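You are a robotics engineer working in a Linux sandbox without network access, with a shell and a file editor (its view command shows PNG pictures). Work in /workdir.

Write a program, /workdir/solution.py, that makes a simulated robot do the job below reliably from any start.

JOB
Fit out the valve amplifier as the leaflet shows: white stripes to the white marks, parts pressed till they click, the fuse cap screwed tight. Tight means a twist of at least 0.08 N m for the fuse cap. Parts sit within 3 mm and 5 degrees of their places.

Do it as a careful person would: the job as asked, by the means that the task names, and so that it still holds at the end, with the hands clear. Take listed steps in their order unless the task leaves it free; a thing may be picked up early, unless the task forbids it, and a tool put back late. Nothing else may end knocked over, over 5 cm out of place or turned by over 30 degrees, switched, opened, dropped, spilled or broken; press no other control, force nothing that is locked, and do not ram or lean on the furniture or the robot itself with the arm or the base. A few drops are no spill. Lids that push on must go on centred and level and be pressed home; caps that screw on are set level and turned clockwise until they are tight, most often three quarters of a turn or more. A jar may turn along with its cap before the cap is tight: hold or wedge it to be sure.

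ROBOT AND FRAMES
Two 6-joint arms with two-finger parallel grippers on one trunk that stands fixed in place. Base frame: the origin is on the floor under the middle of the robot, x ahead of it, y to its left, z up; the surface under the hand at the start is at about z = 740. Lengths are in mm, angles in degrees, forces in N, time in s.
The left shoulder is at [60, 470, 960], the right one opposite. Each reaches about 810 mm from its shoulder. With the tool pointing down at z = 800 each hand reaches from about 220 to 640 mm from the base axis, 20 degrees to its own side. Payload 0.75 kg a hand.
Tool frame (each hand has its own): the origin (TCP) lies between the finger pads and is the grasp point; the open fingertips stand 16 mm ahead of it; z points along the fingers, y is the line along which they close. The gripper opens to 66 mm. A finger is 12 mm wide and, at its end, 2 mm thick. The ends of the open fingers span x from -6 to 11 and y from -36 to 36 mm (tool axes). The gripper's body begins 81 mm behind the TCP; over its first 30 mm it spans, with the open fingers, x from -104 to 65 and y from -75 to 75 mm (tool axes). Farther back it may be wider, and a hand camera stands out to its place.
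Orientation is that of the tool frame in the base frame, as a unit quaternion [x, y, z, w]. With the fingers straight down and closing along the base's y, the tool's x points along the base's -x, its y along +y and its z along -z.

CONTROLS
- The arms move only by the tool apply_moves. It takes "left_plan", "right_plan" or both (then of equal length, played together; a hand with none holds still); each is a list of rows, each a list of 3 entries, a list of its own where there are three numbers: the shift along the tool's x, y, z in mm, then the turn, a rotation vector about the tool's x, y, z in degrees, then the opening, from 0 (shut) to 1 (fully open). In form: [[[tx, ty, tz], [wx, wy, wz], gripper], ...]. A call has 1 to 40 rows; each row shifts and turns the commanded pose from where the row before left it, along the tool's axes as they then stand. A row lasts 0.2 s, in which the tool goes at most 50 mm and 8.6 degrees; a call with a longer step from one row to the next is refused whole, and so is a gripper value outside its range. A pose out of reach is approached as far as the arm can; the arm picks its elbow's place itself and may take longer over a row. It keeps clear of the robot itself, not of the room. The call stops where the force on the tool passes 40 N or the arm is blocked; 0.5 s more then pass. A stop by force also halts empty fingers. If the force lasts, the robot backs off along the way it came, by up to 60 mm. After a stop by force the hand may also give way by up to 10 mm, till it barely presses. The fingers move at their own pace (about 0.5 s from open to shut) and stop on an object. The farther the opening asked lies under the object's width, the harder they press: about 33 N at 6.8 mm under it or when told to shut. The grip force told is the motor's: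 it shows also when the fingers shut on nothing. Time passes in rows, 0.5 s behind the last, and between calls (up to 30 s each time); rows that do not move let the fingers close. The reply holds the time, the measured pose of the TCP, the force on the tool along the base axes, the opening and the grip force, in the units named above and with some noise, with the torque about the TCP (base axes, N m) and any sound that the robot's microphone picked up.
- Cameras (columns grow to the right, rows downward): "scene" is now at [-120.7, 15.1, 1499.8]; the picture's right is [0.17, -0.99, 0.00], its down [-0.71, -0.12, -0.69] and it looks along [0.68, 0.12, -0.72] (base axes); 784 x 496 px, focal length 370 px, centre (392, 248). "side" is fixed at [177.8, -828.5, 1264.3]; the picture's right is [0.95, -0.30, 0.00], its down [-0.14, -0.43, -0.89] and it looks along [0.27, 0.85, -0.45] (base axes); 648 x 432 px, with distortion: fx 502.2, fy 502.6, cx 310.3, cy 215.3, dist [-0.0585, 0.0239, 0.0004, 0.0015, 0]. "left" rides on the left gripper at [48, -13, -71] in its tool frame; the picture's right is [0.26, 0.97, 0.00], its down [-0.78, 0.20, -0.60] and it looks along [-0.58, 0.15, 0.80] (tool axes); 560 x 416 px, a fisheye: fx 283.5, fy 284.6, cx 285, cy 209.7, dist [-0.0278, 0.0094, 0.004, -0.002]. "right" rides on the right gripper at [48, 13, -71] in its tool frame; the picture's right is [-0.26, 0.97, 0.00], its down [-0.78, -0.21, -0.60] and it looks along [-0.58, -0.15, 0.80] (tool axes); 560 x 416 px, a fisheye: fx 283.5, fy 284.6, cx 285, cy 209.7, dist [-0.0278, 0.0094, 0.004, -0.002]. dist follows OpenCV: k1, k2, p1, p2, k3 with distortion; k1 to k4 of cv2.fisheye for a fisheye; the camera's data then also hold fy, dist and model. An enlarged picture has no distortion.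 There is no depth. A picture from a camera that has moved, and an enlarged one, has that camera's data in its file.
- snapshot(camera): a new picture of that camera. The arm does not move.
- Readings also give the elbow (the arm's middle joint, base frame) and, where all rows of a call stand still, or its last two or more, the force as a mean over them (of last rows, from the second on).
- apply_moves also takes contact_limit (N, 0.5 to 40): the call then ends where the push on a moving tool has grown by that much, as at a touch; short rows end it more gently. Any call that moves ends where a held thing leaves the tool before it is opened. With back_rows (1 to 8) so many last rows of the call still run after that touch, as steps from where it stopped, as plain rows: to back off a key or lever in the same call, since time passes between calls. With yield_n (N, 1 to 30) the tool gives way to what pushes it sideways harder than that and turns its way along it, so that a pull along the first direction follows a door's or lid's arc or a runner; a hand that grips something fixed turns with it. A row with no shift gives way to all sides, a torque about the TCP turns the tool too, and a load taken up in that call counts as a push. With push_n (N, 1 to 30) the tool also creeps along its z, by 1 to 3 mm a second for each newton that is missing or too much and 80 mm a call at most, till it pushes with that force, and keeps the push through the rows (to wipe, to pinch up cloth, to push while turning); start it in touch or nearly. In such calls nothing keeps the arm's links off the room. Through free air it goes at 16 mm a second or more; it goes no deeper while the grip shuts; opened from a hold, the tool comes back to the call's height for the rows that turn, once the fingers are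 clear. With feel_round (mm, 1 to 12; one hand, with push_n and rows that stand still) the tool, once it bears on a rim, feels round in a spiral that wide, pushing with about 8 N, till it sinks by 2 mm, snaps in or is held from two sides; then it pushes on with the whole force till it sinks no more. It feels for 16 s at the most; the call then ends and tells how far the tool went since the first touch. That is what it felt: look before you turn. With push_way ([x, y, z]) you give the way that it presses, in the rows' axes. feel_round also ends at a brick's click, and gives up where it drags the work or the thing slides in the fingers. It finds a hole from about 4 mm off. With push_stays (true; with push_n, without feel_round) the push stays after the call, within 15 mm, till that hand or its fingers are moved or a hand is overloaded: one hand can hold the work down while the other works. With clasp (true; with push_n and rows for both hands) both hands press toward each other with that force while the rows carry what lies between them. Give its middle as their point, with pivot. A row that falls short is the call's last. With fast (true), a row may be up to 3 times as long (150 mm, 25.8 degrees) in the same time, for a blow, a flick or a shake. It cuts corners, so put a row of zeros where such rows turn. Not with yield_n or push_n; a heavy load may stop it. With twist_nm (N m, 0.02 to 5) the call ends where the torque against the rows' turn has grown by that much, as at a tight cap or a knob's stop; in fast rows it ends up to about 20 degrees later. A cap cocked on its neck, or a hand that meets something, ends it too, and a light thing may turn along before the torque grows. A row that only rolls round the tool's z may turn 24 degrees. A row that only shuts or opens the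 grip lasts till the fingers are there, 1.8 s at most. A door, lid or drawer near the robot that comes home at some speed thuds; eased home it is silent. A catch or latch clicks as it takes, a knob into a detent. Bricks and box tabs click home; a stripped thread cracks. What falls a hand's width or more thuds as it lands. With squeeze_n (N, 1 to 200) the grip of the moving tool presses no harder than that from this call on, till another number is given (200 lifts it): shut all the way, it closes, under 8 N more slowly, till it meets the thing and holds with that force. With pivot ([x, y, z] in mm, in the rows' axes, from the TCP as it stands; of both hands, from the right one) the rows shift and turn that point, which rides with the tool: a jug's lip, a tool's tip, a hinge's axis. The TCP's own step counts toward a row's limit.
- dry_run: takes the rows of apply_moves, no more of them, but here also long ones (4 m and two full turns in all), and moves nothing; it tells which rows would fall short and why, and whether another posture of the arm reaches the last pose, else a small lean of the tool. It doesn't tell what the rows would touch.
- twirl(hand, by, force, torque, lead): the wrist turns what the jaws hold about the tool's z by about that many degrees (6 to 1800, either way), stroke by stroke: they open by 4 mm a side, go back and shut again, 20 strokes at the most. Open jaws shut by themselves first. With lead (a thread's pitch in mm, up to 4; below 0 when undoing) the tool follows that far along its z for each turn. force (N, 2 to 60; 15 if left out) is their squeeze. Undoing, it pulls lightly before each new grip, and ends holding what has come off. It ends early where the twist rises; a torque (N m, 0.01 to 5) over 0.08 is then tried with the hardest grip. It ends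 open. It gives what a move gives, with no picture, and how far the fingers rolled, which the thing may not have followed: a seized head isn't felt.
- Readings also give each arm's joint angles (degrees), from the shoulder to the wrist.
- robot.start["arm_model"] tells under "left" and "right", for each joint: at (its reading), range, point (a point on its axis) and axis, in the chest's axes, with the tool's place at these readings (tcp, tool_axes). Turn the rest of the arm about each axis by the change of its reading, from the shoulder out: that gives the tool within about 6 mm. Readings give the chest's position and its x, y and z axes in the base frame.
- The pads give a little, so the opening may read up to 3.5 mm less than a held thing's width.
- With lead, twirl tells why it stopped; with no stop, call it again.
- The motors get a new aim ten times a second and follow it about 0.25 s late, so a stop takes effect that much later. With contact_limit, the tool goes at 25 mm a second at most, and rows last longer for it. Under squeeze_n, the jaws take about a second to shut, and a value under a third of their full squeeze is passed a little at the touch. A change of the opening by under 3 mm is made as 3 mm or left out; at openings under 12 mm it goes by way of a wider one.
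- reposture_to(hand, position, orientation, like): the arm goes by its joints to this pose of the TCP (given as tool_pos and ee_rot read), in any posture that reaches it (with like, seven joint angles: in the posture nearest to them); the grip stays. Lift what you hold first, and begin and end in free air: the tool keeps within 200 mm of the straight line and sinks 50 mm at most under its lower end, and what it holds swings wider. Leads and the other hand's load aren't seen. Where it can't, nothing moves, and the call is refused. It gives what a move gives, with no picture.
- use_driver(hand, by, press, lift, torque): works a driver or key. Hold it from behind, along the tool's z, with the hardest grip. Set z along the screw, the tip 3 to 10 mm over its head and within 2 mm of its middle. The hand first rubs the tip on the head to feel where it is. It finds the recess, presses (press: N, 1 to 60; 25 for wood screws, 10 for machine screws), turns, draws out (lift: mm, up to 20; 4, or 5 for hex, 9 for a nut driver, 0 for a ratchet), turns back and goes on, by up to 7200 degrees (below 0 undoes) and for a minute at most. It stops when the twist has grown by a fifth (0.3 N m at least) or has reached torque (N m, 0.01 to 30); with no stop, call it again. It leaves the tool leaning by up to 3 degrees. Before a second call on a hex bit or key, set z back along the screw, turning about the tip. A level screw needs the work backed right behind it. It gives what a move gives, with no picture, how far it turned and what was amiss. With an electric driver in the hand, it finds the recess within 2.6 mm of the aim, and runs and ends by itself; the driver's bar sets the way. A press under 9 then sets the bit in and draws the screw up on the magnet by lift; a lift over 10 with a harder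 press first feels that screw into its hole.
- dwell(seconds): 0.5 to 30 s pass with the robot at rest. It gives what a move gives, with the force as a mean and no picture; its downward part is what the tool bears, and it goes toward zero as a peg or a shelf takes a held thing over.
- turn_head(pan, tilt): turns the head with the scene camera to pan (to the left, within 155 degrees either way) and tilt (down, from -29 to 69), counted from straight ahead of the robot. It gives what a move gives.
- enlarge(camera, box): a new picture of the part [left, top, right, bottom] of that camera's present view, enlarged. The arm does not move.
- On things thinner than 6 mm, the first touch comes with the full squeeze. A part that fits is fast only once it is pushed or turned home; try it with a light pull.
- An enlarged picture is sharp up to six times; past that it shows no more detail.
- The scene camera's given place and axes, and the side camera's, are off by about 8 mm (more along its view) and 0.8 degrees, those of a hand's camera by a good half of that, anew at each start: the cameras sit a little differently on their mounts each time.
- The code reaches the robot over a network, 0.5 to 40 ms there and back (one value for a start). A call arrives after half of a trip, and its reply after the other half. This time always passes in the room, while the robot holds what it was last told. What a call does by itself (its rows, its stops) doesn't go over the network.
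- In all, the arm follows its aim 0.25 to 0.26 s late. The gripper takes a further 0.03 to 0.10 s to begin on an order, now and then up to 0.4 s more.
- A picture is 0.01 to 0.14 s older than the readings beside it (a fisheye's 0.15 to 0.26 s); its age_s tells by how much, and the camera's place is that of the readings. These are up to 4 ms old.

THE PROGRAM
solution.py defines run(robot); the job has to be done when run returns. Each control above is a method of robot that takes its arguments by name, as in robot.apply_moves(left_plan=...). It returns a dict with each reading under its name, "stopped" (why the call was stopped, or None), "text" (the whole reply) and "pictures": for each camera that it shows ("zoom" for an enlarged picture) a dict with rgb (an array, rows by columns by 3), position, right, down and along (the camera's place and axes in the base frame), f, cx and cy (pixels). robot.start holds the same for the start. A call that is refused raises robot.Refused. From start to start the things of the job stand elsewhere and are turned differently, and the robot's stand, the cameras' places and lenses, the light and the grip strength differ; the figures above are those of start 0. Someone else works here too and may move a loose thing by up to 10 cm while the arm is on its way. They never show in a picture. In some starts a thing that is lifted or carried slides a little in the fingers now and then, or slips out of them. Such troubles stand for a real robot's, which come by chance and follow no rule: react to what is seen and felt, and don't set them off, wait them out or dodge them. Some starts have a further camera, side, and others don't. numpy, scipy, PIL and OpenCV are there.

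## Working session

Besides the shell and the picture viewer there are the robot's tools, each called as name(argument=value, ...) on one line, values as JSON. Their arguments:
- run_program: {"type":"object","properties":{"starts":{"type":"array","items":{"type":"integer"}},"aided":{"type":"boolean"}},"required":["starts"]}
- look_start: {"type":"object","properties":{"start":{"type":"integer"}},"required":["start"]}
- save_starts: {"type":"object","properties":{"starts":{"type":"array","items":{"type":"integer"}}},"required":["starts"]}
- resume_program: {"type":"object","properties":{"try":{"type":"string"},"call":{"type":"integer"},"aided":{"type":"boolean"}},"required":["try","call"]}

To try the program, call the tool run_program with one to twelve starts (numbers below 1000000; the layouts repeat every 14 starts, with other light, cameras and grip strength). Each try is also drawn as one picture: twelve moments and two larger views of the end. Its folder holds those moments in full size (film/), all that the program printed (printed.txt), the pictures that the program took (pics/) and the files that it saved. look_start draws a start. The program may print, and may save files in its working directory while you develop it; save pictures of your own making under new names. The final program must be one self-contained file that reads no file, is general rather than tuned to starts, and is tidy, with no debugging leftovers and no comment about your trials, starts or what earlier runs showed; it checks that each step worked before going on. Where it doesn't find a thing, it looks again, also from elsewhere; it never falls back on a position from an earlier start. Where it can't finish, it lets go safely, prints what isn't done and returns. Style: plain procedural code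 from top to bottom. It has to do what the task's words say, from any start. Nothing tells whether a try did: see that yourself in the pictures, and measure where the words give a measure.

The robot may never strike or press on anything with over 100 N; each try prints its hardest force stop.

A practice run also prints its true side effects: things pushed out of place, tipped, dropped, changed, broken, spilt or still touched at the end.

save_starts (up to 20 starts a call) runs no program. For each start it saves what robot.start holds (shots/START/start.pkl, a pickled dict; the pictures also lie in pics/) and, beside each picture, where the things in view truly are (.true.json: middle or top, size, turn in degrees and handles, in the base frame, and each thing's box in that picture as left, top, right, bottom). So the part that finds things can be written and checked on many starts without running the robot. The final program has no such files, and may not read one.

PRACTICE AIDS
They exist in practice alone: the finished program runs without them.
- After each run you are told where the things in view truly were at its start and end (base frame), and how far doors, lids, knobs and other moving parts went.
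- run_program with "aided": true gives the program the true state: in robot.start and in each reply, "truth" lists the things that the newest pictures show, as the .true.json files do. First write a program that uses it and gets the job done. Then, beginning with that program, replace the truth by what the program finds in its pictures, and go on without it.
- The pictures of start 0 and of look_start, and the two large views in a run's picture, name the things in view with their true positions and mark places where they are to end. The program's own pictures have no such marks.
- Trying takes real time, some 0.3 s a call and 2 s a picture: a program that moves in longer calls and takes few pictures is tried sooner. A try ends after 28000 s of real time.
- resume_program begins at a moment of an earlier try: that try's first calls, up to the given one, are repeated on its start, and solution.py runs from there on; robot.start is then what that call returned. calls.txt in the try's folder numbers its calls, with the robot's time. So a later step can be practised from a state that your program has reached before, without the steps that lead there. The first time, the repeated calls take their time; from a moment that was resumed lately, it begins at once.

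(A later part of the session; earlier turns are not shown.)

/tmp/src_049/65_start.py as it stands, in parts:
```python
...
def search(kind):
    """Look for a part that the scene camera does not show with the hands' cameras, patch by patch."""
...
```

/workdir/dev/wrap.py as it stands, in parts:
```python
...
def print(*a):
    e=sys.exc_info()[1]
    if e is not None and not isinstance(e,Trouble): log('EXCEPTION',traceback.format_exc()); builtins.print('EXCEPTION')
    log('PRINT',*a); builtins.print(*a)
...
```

View /workdir/view/a.png

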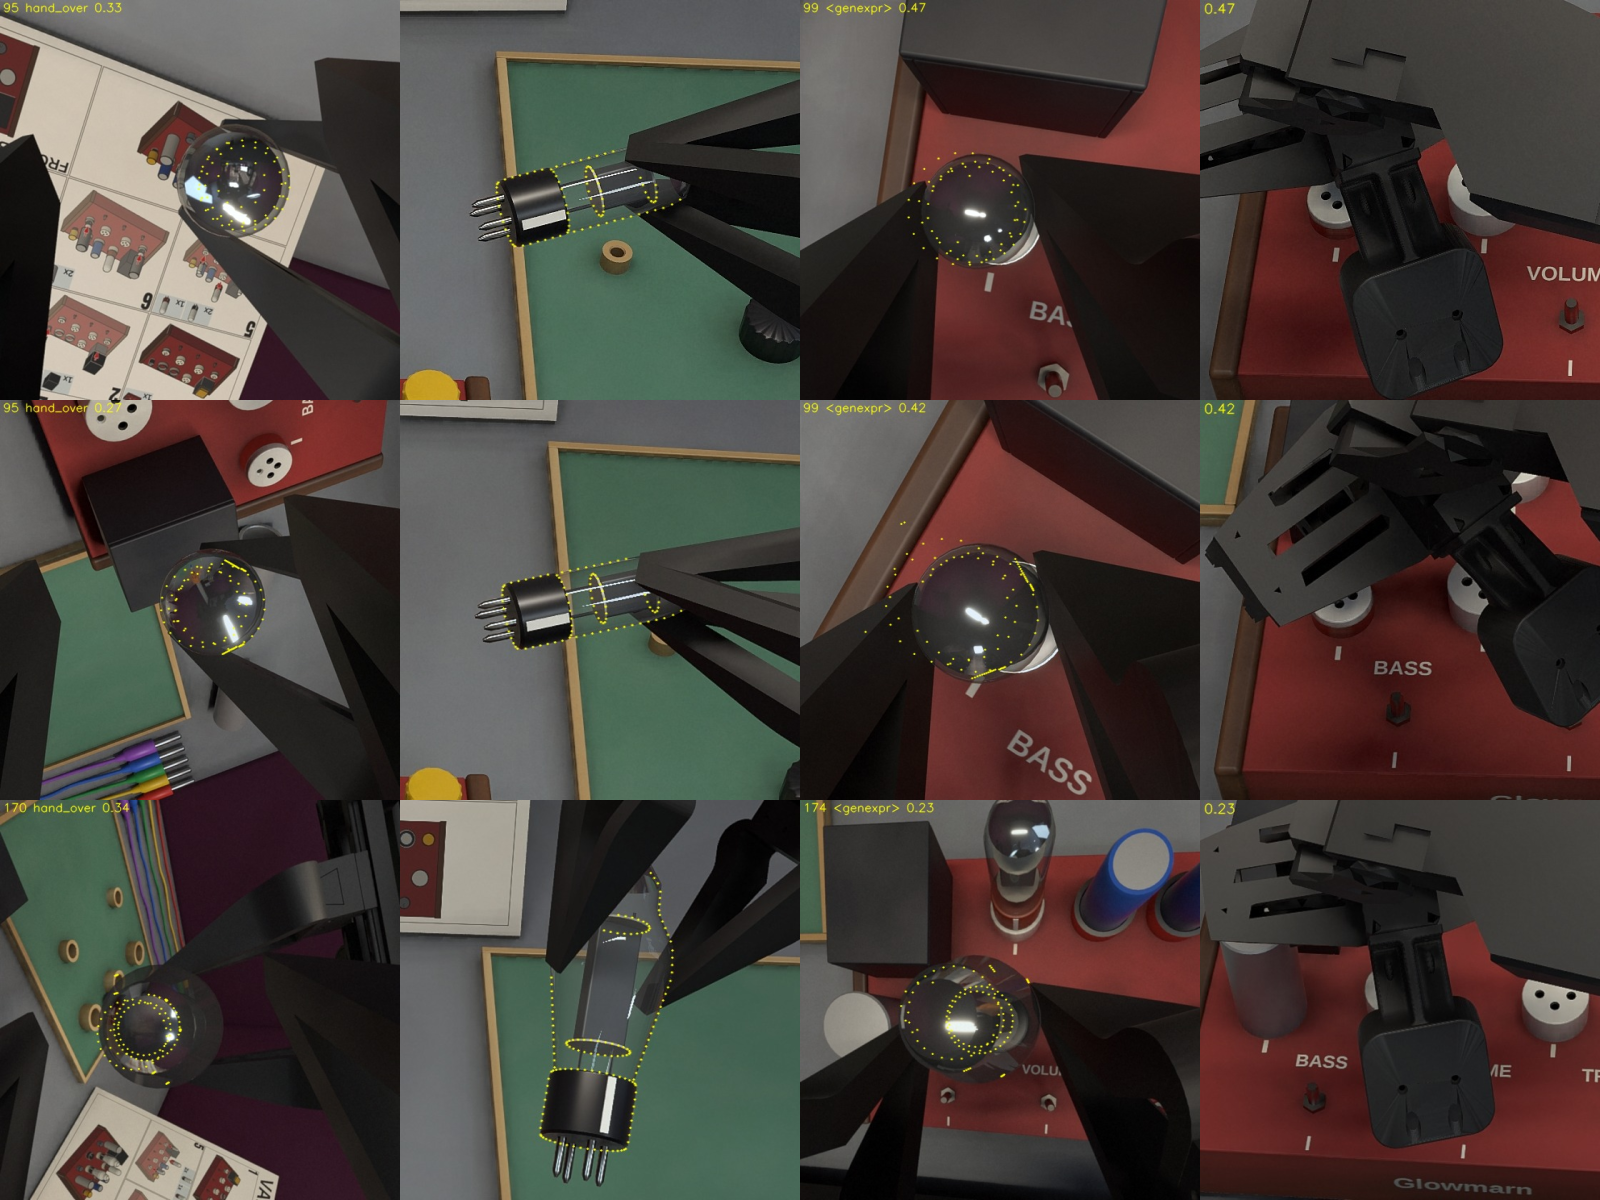

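```bash
cd /workdir; python - <<'E'
import glob,re,collections
rows=collections.defaultdict(list)
for f in sorted(glob.glob('runs/04[1-7]_start*/out.txt')+glob.glob('runs/050_start*/out.txt')):
    cur=None
    for l in open(f):
        m=re.search(r'==== JOB (\d+) (.*)',l)
        if m: kind=m.group(2); job=m.group(1)
        m=re.search(r"line_up \['(\w+)'\] \('z(-?\d+) t(-?\d+)",l)
        if m: cur=[f[5:8]+':'+f[14:17],job,m.group(1)[0],0,'',None]; t=int(m.group(3)); rows[('valve' if 'valve' in kind else kind,round(t/6)*6)].append(cur)
        if cur is None: continue
        m=re.search(r"load_seen score ([\d.]+) sup (\d+)",l)
        if m and cur[5] is None: cur[5]=float(m.group(1))
        if ' sinks_past ' in l and 'False' in l: cur[3]+=1
        if 'TROUBLE' in l: cur[4]='T'; cur=None
        if 'press_home' in l: cur=None
for k in sorted(rows):
    R=rows[k]; sc=[r[5] for r in R if r[5]]
    print(k,len(R),'score min %.2f med %.2f'%(min(sc),sorted(sc)[len(sc)//2]),[(r[0],r[1]+r[2],r[3],r[4],r[5]) for r in R if r[3]>1 or r[4] or (k[0]=='valve' and k[1]>=18)])
E
```

```text
('black knob', -48) 1 score min 0.61 med 0.61 []
('black knob', -36) 1 score min 0.60 med 0.60 []
('black knob', -30) 7 score min 0.58 med 0.59 []
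('black knob', -24) 7 score min 0.60 med 0.63 []
('black knob', -18) 2 score min 0.61 med 0.65 []
('black knob', -6) 20 score min 0.35 med 0.67 [('050:332', '12r', 4, '', 0.67)]
('capacitor', -24) 2 score min 0.76 med 0.84 []
('capacitor', -18) 13 score min 0.58 med 0.82 []
('capacitor', -12) 24 score min 0.68 med 0.80 []
('capacitor', -6) 31 score min 0.73 med 0.79 []
('capacitor', 0) 8 score min 0.71 med 0.82 []
('fuse', -48) 3 score min 0.29 med 0.35 []
('fuse', -36) 3 score min 0.52 med 0.53 []
('fuse', -6) 3 score min 0.61 med 0.65 []
('fuse', 0) 30 score min 0.61 med 0.73 []
('fuse cap', -48) 3 score min 0.68 med 0.79 []
('fuse cap', -36) 1 score min 0.59 med 0.59 []
('fuse cap', -30) 2 score min 0.63 med 0.68 []
('fuse cap', -12) 5 score min 0.56 med 0.63 []
('fuse cap', -6) 6 score min 0.55 med 0.66 []
('fuse cap', 0) 22 score min 0.55 med 0.66 []
('grey knob', -36) 4 score min 0.64 med 0.70 [('047:321', '13l', 2, '', 0.71)]
('grey knob', -30) 15 score min 0.62 med 0.71 []
('grey knob', -24) 24 score min 0.45 med 0.72 []
('grey knob', -18) 8 score min 0.65 med 0.69 []
('grey knob', -12) 6 score min 0.69 med 0.74 [('050:332', '14r', 12, 'T', 0.74), ('050:332', '14r', 2, '', 0.74)]
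('grey knob', -6) 10 score min 0.56 med 0.75 []
('grey knob', 0) 8 score min 0.41 med 0.81 []
('grey knob', 18) 2 score min 0.81 med 0.87 []
('screen', -42) 9 score min 0.60 med 0.73 []
('screen', -36) 19 score min 0.66 med 0.73 []
('screen', -30) 9 score min 0.57 med 0.70 []
('screen', -18) 1 score min 0.74 med 0.74 []
('screen', -12) 8 score min 0.51 med 0.67 []
('screen', -6) 6 score min 0.55 med 0.64 []
('screen', 0) 20 score min 0.55 med 0.72 [('050:332', '8r', 2, '', 0.61)]
('screen', 6) 3 score min 0.57 med 0.58 []
('screen', 30) 1 score min 0.83 med 0.83 []
('transformer cover', -42) 1 score min 0.76 med 0.76 []
('transformer cover', -36) 12 score min 0.51 med 0.65 [('041:215', '0l', 2, '', 0.65), ('043:229', '0l', 5, '', 0.66), ('043:243', '0l', 3, '', 0.65)]
('transformer cover', -30) 26 score min 0.40 med 0.55 [('043:215', '0r', 2, '', 0.64), ('043:237', '0r', 2, '', 0.64), ('043:245', '0r', 2, '', 0.56), ('043:251', '0r', 7, '', 0.59), ('044:259', '0r', 3, '', 0.54), ('050:335', '0r', 2, '', 0.69)]
('transformer cover', -24) 24 score min 0.35 med 0.55 [('041:217', '0r', 2, '', 0.65), ('044:223', '0r', 3, '', 0.61), ('044:228', '0r', 3, '', 0.73), ('045:307', '0r', 3, '', 0.48), ('046:317', '0r', 2, '', 0.57), ('047:324', '0r', 2, '', 0.62)]
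('transformer cover', -18) 3 score min 0.63 med 0.68 []
('transformer cover', 0) 3 score min 0.53 med 0.63 []
('valve', -42) 5 score min 0.56 med 0.64 [('045:308', '6r', 0, 'T', 0.65)]
('valve', -36) 12 score min 0.54 med 0.70 []
('valve', -30) 20 score min 0.47 med 0.60 []
('valve', -24) 26 score min 0.21 med 0.59 [('046:315', '10r', 0, 'T', 0.21), ('046:315', '10r', 0, 'T', 0.22), ('046:315', '10r', 0, 'T', 0.24)]
('valve', -18) 8 score min 0.41 med 0.58 [('047:323', '7r', 12, 'T', 0.59), ('050:333', '10r', 12, 'T', 0.41)]
('valve', -12) 23 score min 0.48 med 0.60 [('050:332', '10r', 6, '', 0.61)]
('valve', -6) 30 score min 0.46 med 0.54 [('050:326', '7r', 12, 'T', 0.56)]
('valve', 0) 51 score min 0.38 med 0.54 [('045:300', '11r', 0, 'T', 0.48), ('046:319', '6r', 12, 'T', 0.55), ('047:320', '6r', 12, 'T', 0.52), ('050:332', '5r', 6, '', 0.59), ('050:335', '6r', 12, 'T', 0.57)]
('valve', 6) 1 score min 0.50 med 0.50 []
('valve', 12) 3 score min 0.49 med 0.49 []
('valve', 18) 3 score min 0.30 med 0.51 [('050:323', '10r', 0, '', 0.3), ('050:325', '10r', 0, '', 0.57), ('050:325', '11r', 0, '', 0.51)]
('valve', 24) 10 score min 0.38 med 0.48 [('045:302', '5r', 0, '', 0.43), ('045:302', '7r', 3, '', 0.38), ('045:304', '6r', 0, '', 0.5), ('045:304', '11r', 0, '', 0.48), ('045:309', '5r', 0, '', 0.39), ('046:313', '10r', 0, '', 0.44), ('046:318', '11r', 0, '', 0.49), ('050:330', '7r', 0, '', 0.48), ('050:332', '7r', 1, '', 0.43), ('050:332', '11r', 1, '', 0.5)]
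('valve', 30) 8 score min 0.20 med 0.27 [('045:306', '10r', 0, 'T', 0.23), ('045:306', '10r', 0, '', 0.27), ('046:314', '7r', 0, '', 0.43), ('046:319', '10r', 0, '', 0.36), ('047:320', '10r', 0, '', 0.25), ('050:323', '5r', 1, 'T', 0.27), ('050:330', '5r', 2, 'T', 0.26), ('050:334', '10r', 0, 'T', 0.2)]
('valve', 36) 4 score min 0.27 med 0.35 [('046:316', '5r', 1, 'T', 0.27), ('047:320', '7r', 0, '', 0.33), ('047:327', '5r', 0, '', 0.35), ('050:334', '7r', 0, '', 0.45)]
('valve', 42) 5 score min 0.20 med 0.31 [('046:311', '10r', 0, 'T', 0.24), ('046:311', '10r', 0, 'T', 0.2), ('046:313', '5r', 0, '', 0.42), ('046:316', '5r', 1, 'T', 0.31), ('050:333', '7r', 0, '', 0.42)]
('valve', 48) 1 score min 0.20 med 0.20 [('046:316', '5r', 0, 'T', 0.2)]
```

```bash
cd /workdir; ls; ls src dev; wc -l src/*.py; diff -r src /tmp/src_049 && echo same
```

```text
__pycache__
dev
pics
runs
shots
solution.py
src
start0
view
dev:
all.py
build.sh
drop.py
drop2.py
drop3.py
dv.py
e1.py
e2.py
e3.py
e4.py
e5.py
e6.py
e7.py
ends.py
far.py
go.sh
kin.py
lg.sh
lib0.py
mock.py
mont.py
mv0.py
mv1.py
off.py
sub.py
sum.py
sv.py
tr.py
unused.py
wrap.py
x0.py
x1.py
x2.py
y1.py
y2.py
y3.py
z1.py

src:
10_geo.py
15_arm.py
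20_fit.py
30_models.py
32_parts.py
35_hand.py
40_move.py
45_look.py
50_find.py
55_room.py
60_plan.py
65_start.py
70_slide.py
75_pick.py
80_fit.py
90_run.py
   187 src/10_geo.py
    79 src/15_arm.py
   228 src/20_fit.py
    61 src/30_models.py
   139 src/32_parts.py
    33 src/35_hand.py
   149 src/40_move.py
    97 src/45_look.py
   308 src/50_find.py
   131 src/55_room.py
   275 src/60_plan.py
   172 src/65_start.py
   100 src/70_slide.py
   429 src/75_pick.py
   246 src/80_fit.py
   104 src/90_run.py
  2738 total
same
```

```bash
cd /workdir; cat src/60_plan.py
```

```text
# ---------------------------------------------------------------------------------------------
# Choosing grasps. A grasp is the tool's pose in a part's frame, with the pads on the part's axis
# at some height, tilted from "straight down the axis" about the line along which they close.
# ---------------------------------------------------------------------------------------------
# For each kind: the height of the grasp that fits it, those that leave room for that grasp, and others.
GRIPS = {LARGE: (62, (36, 30, 11), (44, 53, 62)), BROWN: (57, (32, 27, 11), (41, 50, 60)),
         SMALL: (45, (18, 13, 8), (25, 33, 42)), CAPACITOR: (47, (20, 13), (28, 37, 46)),
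         SCREEN: (62, (38, 33, 43), (22, 54)), GREY_KNOB: (12.5, (5,), ()), BLACK_KNOB: (12.5, (5,), ()),
         CAP: (15, (7,), ()), FUSE: (31, (10, 5), (16,)), COVER: (40, (), ())}
SPINS = {COVER: (0, 180), **{kind: range(0, 360, 30) for kind in (CAPACITOR, SCREEN, CAP, FUSE)}}


def width_at(kind, height):
    return 2 * np.interp(height, *np.array(kind.profile).T[::-1])


def grasps(heights, tilts, turns, depths=(8,)):
    """Rows of height, tilt, turn and depth (of the part's axis along the tool's z), and their poses."""
    poses = (np.array([shift(z=h) for h in heights])[:, None, None, None]
             @ np.array([rz(turn) for turn in turns])[:, None]
             @ np.array([ry(tilt) @ DOWN for tilt in tilts])[:, None, None]
             @ np.array([shift(-PAD[0], 0, -depth) for depth in depths]))
    return np.array(list(itertools.product(heights, tilts, turns, depths)), float), poses.reshape(-1, 4, 4)


def pose_costs(hand, poses, width, ways):
    """The cost of working at each of the tool's poses, which it comes to and leaves by the ways (shifts)."""
    q = posture(hand, poses)
    cost = strain(q)
    for way in ways:
        far = posture(hand, way(poses), 2)
        cost[~(np.abs(far - q).max(-1) < 60)] = np.inf
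    able = np.isfinite(cost)
    if able.any():
        cost[able] += crowding(clearance(carry(poses[able], hand_points(hand, width))))
    return cost


def best_pose(hand, poses, extra, width, ways):
    """The index and the cost of the cheapest of the poses, each of which costs so much extra."""
    least = extra + strain(posture(hand, poses))
    order, best = np.argsort(least)[:(least < 40).sum()], (0, np.inf)
    for first in range(0, len(order), 400):
        batch = order[first:first + 400]
        if least[batch[0]] >= best[1]:
            break
        cost = extra[batch] + pose_costs(hand, poses[batch], width, ways)
        best = min(best, (batch[cost.argmin()], cost.min()), key=lambda pair: pair[1])
    return best


def lifted(height):
    return lambda poses: shift(z=height) @ poses


def backed(distance):
    return lambda poses: poses @ shift(z=-distance)


def seat_costs(hand, job, holds):
    """The cost of fitting a job's part with each of the grasps; some reach should be left for corrections."""
    seat, tilt = world.chassis @ job.pose, atan2(holds[:, 2, 0], -holds[:, 2, 2])
    over, farther = lifted(job.rims[0] + 25), shift(*12 * unit((seat[:3, 3] - SHOULDER[hand]) * [1, 1, 0]))
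    cost = pose_costs(hand, seat @ holds, width_at(job.kind, GRIPS[job.kind][0]) + 7, [over])
    cost += np.minimum(strain(posture(hand, farther @ over(seat @ holds))), 6)
    return cost + (tilt / 18) ** 2 + np.maximum(tilt, 0) / 10 + np.where(np.abs(tilt) > 56, np.inf, 0)


def seat_grasps(hand, job):
    """The grasps with which a hand can fit a job's part, and their costs, cheapest first."""
    _, holds = grasps([GRIPS[job.kind][0]], range(-48, 49, 6), (90, 270) if job.kind is COVER else range(0, 360, 15))
    cost = seat_costs(hand, job, holds)
    order = np.argsort(cost)[:(cost < 18).sum()]
    return holds[order], cost[order]


def spun(kind, holds):
    """For each grasp, all that are as good as it on a part that looks the same when turned."""
    return np.array([rz(spin) for spin in SPINS.get(kind, [0])]) @ holds[:, None]


def cheapest(options):
    return min((option for option in options if option.cost < 40), key=lambda option: option.cost, default=None)


def pick_options(hand, part, holds, extra, width, aside=0, **more):
    """The best of the grasps (which cost so much extra and lie so far aside) with the fingers opened more and less."""
    poses, options = part.pose @ holds, []
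    extra = extra + np.nan_to_num(np.abs(posture(hand, poses) - joints(hand)).max(-1)) / 250
    for room in (12, 7) if len(holds) else ():
        opening = min(width + room, OPENING)
        tight = np.interp(room / 2 - np.abs(aside), (-2.5, 0.5, 3.5, 6), (7, 2.5, 0.7, 0))
        i, cost = best_pose(hand, poses, extra + tight, opening, [backed(25), lifted(30)])
        options.append(Record(hand=hand, part=part, hold=holds[i], cost=cost, opening=opening, width=width, **more))
    return options


def leaning(holds, cost, leans):
    """The grasps leaned sideways by each of some angles, with the room left to the upper finger, and their costs."""
    holds = [shift(z=abs(lean) / 8) @ holds @ shift(*PAD) @ rx(lean) @ shift(*-PAD - (0, lean / 7, abs(lean) / 4))
             for lean in leans]
    return np.vstack(holds), np.concatenate([cost + abs(lean) / 2.5 for lean in leans])


def picks_to_fit(hand, part, seats):
    """Picks of a standing part with the grasps (and their costs) by which the hand can fit it."""
    holds, width = spun(part.kind, seats[0][:80]), width_at(part.kind, GRIPS[part.kind][0])
    return pick_options(hand, part, holds.reshape(-1, 4, 4), np.repeat(seats[1][:80], holds.shape[1]), width, fits=True)


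def upright(part):
    """Whether a part is one to take from above, as it is to be fitted."""
    return part.kind not in LONG and part.stance == "standing"


def picks_to_move(hand, part):
    """Picks of any part that is only to be set down elsewhere."""
    if not upright(part):
        return picks_across(hand, part, 0)
    height = GRIPS[part.kind][0]
    rows, holds = grasps([height], range(-48, 49, 6), (90, 270) if part.kind is COVER else range(0, 360, 15))
    leans = (0, -6, 6, -12, 12, -17, 17) if part.kind is COVER else [0]
    holds, cost = leaning(holds, ((rows[:, 1] + 24) / 18) ** 2, leans)
    return pick_options(hand, part, holds, cost, width_at(part.kind, height), fits=False)


def picks_across(hand, part, again=7):
    """Picks of a part across its body or by its foot; again: the cost of one that leaves no room at its top."""
    up, lying = heading(part.pose[2, :3]), part.stance == "lying"
    tilts = np.outer(range(140, 181, 10) if part.stance == "inverted" else range(40, 141, 10), (-1, 1)).ravel()
    turns = [up + side + flip for side in range(-51, 52, 3) for flip in (0, 180)] if lying else range(0, 360, 20)
    asides = np.array([0, -3, 3, -6, 6] if lying else [0])
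    nudges = np.array([rz(up) @ shift(y=aside) @ rz(-up) for aside in asides])
    _, low, high = GRIPS[part.kind]
    options = []
    for rank, height in enumerate(low + high):
        rows, holds = grasps([height], tilts, turns, (13, 14.5) if part.kind is FUSE else (6, 10, 13))
        poses = part.pose @ holds
        tilt, slope = np.abs(rows[:, 1]), 90 - acos(np.abs(poses[:, 2, 1]))
        passable = (height in low) & (tilt > 75) & ((tilt < 105) | (part.kind is not SCREEN))
        extra = (((tilt - 95) / 35) ** 2 + (slope / 22) ** 2 + np.interp(rows[:, 3], (6, 10, 13), (0, 0.4, 2))
                 + again * ~passable + 0.3 * rank)
        able = (poses[:, 2, 2] < -0.3) & np.isfinite(strain(posture(hand, poses, 0)))
        options += pick_options(hand, part, (nudges[:, None] @ holds[able]).reshape(-1, 4, 4),
                                np.tile(extra[able], len(asides)), width_at(part.kind, height),
                                np.repeat(asides, able.sum()), fits=False)
    return options


def best_pick(parts, choose, *left_out):
    """The cheapest way to pick up one of the parts; choose(hand, part) tells the ways there are."""
    options = []
    for part in parts:
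        map_room(part, *left_out)
        options += [option for hand in HANDS for option in choose(hand, part)]
    map_room()
    return cheapest(options)


def best_push(hand, part, way):
    """The pose from which shut fingertips best push a lying part sideways by a shift, and its cost."""
    middle, radius = middle_of(part.kind, part.pose), width_at(part.kind, part.kind.height / 2) / 2
    rows = np.array(list(itertools.product((0, 15, 30), range(0, 60, 10), range(0, 360, 30), (-20, 0, 20))))
    poses = np.array([aimed(hand, middle - (radius * cos(rise) + 3) * unit(way) + radius * sin(rise) * Z, *lean)
                      for rise, *lean in rows]) @ shift(*-TIP)
    map_room(part)
    later = pose_costs(hand, shift(*way) @ poses, 0, [lifted(30)])
    later += 3 * crowding(clearance(carry(shift(*way + 3 * Z) @ part.pose, part.kind.points)[None]))
    map_room()
    i, cost = best_pose(hand, poses, later / 2 + rows[:, 0] / 30, 0, [lifted(25), backed(25)])
    return poses[i], cost


def free_rests(kind, stance, keep_off):
    """Poses in which a part can rest on the table or a mat with room round it."""
    low, high = bench()
    places = np.array([shift(x, y, floor_under((x, y, 0)) - MAT) for x in range(290, 640, 25)
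                       for y in np.arange(low + 50, high - 50, 25)])
    turns = np.array([resting(kind, stance, 0, 0, yaw) for yaw in range(0, 360, 30)])
    rests = (places[:, None] @ turns).reshape(-1, 4, 4)
    ground = carry(rests, kind.points[::2])
    ground[..., 2] = np.repeat(places[:, 2, 3], len(turns))[:, None] + MAT + 10
    free = clearance(ground) >= 20
    for solid in keep_off:
        free[free] = gap(ground[free], [solid]) > 15
    return rests[free]


def best_rest(hand, stance, job, keep_off):
    """Where the hand had best set its load down: if for a job, where a hand can pick it up and fit it."""
    load = arms[hand].load
    rests = free_rests(load.kind, stance, keep_off)
    extra = norm(rests[:, :2, 3] - tool(hand)[:2, 3], axis=1) / 200
    if stance == "lying":
        on_table = rests[:, 2, 3] < TABLE + load.kind.radius + 1
        extra += 4 * on_table + np.maximum(norm(rests[:, :2, 3] - SHOULDER[hand][:2], axis=1) - 500, 0) / 30
        slants = np.array([0, 20, 35, 50])        # held by its top, it is let down foot first
        heel = shift(load.kind.radius, 0, -load.kind.pins / 2)
        tips = [heel @ ry(-slant) @ inv(heel) @ rz(spin - heading(load.pose[2, :3]))
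                for slant in slants for spin in (0, 180)]
        rests, extra = (rests[:, None] @ tips).reshape(-1, 4, 4), (extra[:, None] + np.repeat(slants, 2) / 5).ravel()
    elif job and stance == "standing":
        later = np.full(len(rests), np.inf)
        for taker in HANDS:
            holds, costs = seat_grasps(taker, job)
            spare = grasps(GRIPS[job.kind][:1], range(-48, 1, 6), [90])[1]      # to move it once more
            holds, costs = np.vstack([holds, spare]), np.r_[costs, np.full(len(spare), costs.min(initial=50) + 12)]
            for i in np.unique(holds[:, 2, 0].round(2), return_index=True)[1]:
                cost = pose_costs(taker, rests @ holds[i], min(load.width + 12, OPENING), [backed(25), lifted(30)])
                later = np.minimum(later, cost + costs[i])
        extra += np.minimum(later, 25)
    i, cost = best_pose(hand, rests @ inv(load.pose), extra, min(load.width + 12, OPENING), [lifted(30)])
    if cost > 40:
        raise Trouble(f"there is no place for the {load.kind.name}")
    return rests[i]


ORIENTATIONS = np.array([frame((0, 0, 0), R) for R in Rotation.random(1500, random_state=1).as_matrix()])


def hands_apart(giver, relative, way_in, opening):
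    """The least gap between the hands while one comes to a pose in the other's frame and the other backs off."""
    width = arms[giver].width
    taker = hand_points(OTHER[giver], opening)
    coming = np.array([shift(*way_in * d) @ relative for d in (0, 20, 45)])
    staying = np.array([shift(z=d) @ relative for d in (0, 20, 45)])
    return min(gap(carry(coming, taker), hand_solids(giver, np.eye(4), width)).min(),
               gap(carry(staying, taker), hand_solids(giver, np.eye(4), width + 12)).min())


def meeting(giver, relative, way_in, target):
    """The best pose of the giver's tool for a handover after which the other arm goes to a posture."""
    taker, load = OTHER[giver], arms[giver].load
    middle = middle_of(load.kind, load.pose)
    places = np.array([shift(x, y, z) for x in (330, 420) for y in (-60, 40, 140) for z in (1010, 1090)])
    poses = (places[:, None] @ ORIENTATIONS @ shift(*-middle)).reshape(-1, 4, 4)
    poses = poses[np.isfinite(strain(posture(giver, poses)))]
    cost, close, apart = 0, {}, {}
    for hand, here, off, near in ((giver, poses, poses @ shift(z=-60), joints(giver)),
                                  (taker, poses @ relative, poses @ shift(*way_in * 55) @ relative, target)):
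        q, far = close[hand], apart[hand] = posture(hand, here), posture(hand, off)
        cost = cost + strain(q) + strain(far) + np.nan_to_num((np.abs(q - near) + 3 * np.abs(q - far)).max(-1)) / 120
    for i in np.argsort(cost)[:min(25, (cost < 12).sum())]:
        points = {hand: arm_points(hand, close[hand][i], OPENING, arms[hand].load) for hand in HANDS}
        solids = {hand: arm_solids(hand, close[hand][i], OPENING) + placed(poses[i], solids_of(load)) for hand in HANDS}
        if all(clearance(points[hand][None] - 25 * Z)[0] >= 20 and points[hand][:, 0].min() > 60
               and gap(points[hand], forearm_solids(OTHER[hand], close[OTHER[hand]][i])) > 30
               and way_is_free(hand, [apart[hand][i], HOME[hand]], OPENING, None, solids[OTHER[hand]])
               for hand in HANDS):
            return poses[i], cost[i]
    return None, np.inf


def plan_handover(giver, job):
    """The best way to pass the held part into a grasp with which the other hand can fit it."""
    taker, load = OTHER[giver], arms[giver].load
    width = width_at(job.kind, GRIPS[job.kind][0])
    opening, way_in, options, tried = min(width + 14, OPENING), load.pose[:3, 2], [], []
    for hold, seat_cost in zip(*seat_grasps(taker, job)):
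        if options and (len(options) > 7 or seat_cost > cheapest(options).cost - 1):
            break
        if any(np.allclose(hold, variant) for variant in tried):
            continue
        variants = spun(job.kind, hold[None])[0]
        rooms = np.array([hands_apart(giver, load.pose @ variant, way_in, opening) for variant in variants])
        tried += list(variants)
        target = posture(taker, world.chassis @ job.pose @ hold)
        for i in np.argsort(-rooms)[:min(3, (rooms > 1.5).sum())]:
            pose, cost = meeting(giver, load.pose @ variants[i], way_in, target)
            if pose is not None:
                options.append(Record(pose=pose, hold=variants[i], opening=opening, width=width,
                                      cost=seat_cost + cost + crowding(rooms[i])))
    return cheapest(options)
```

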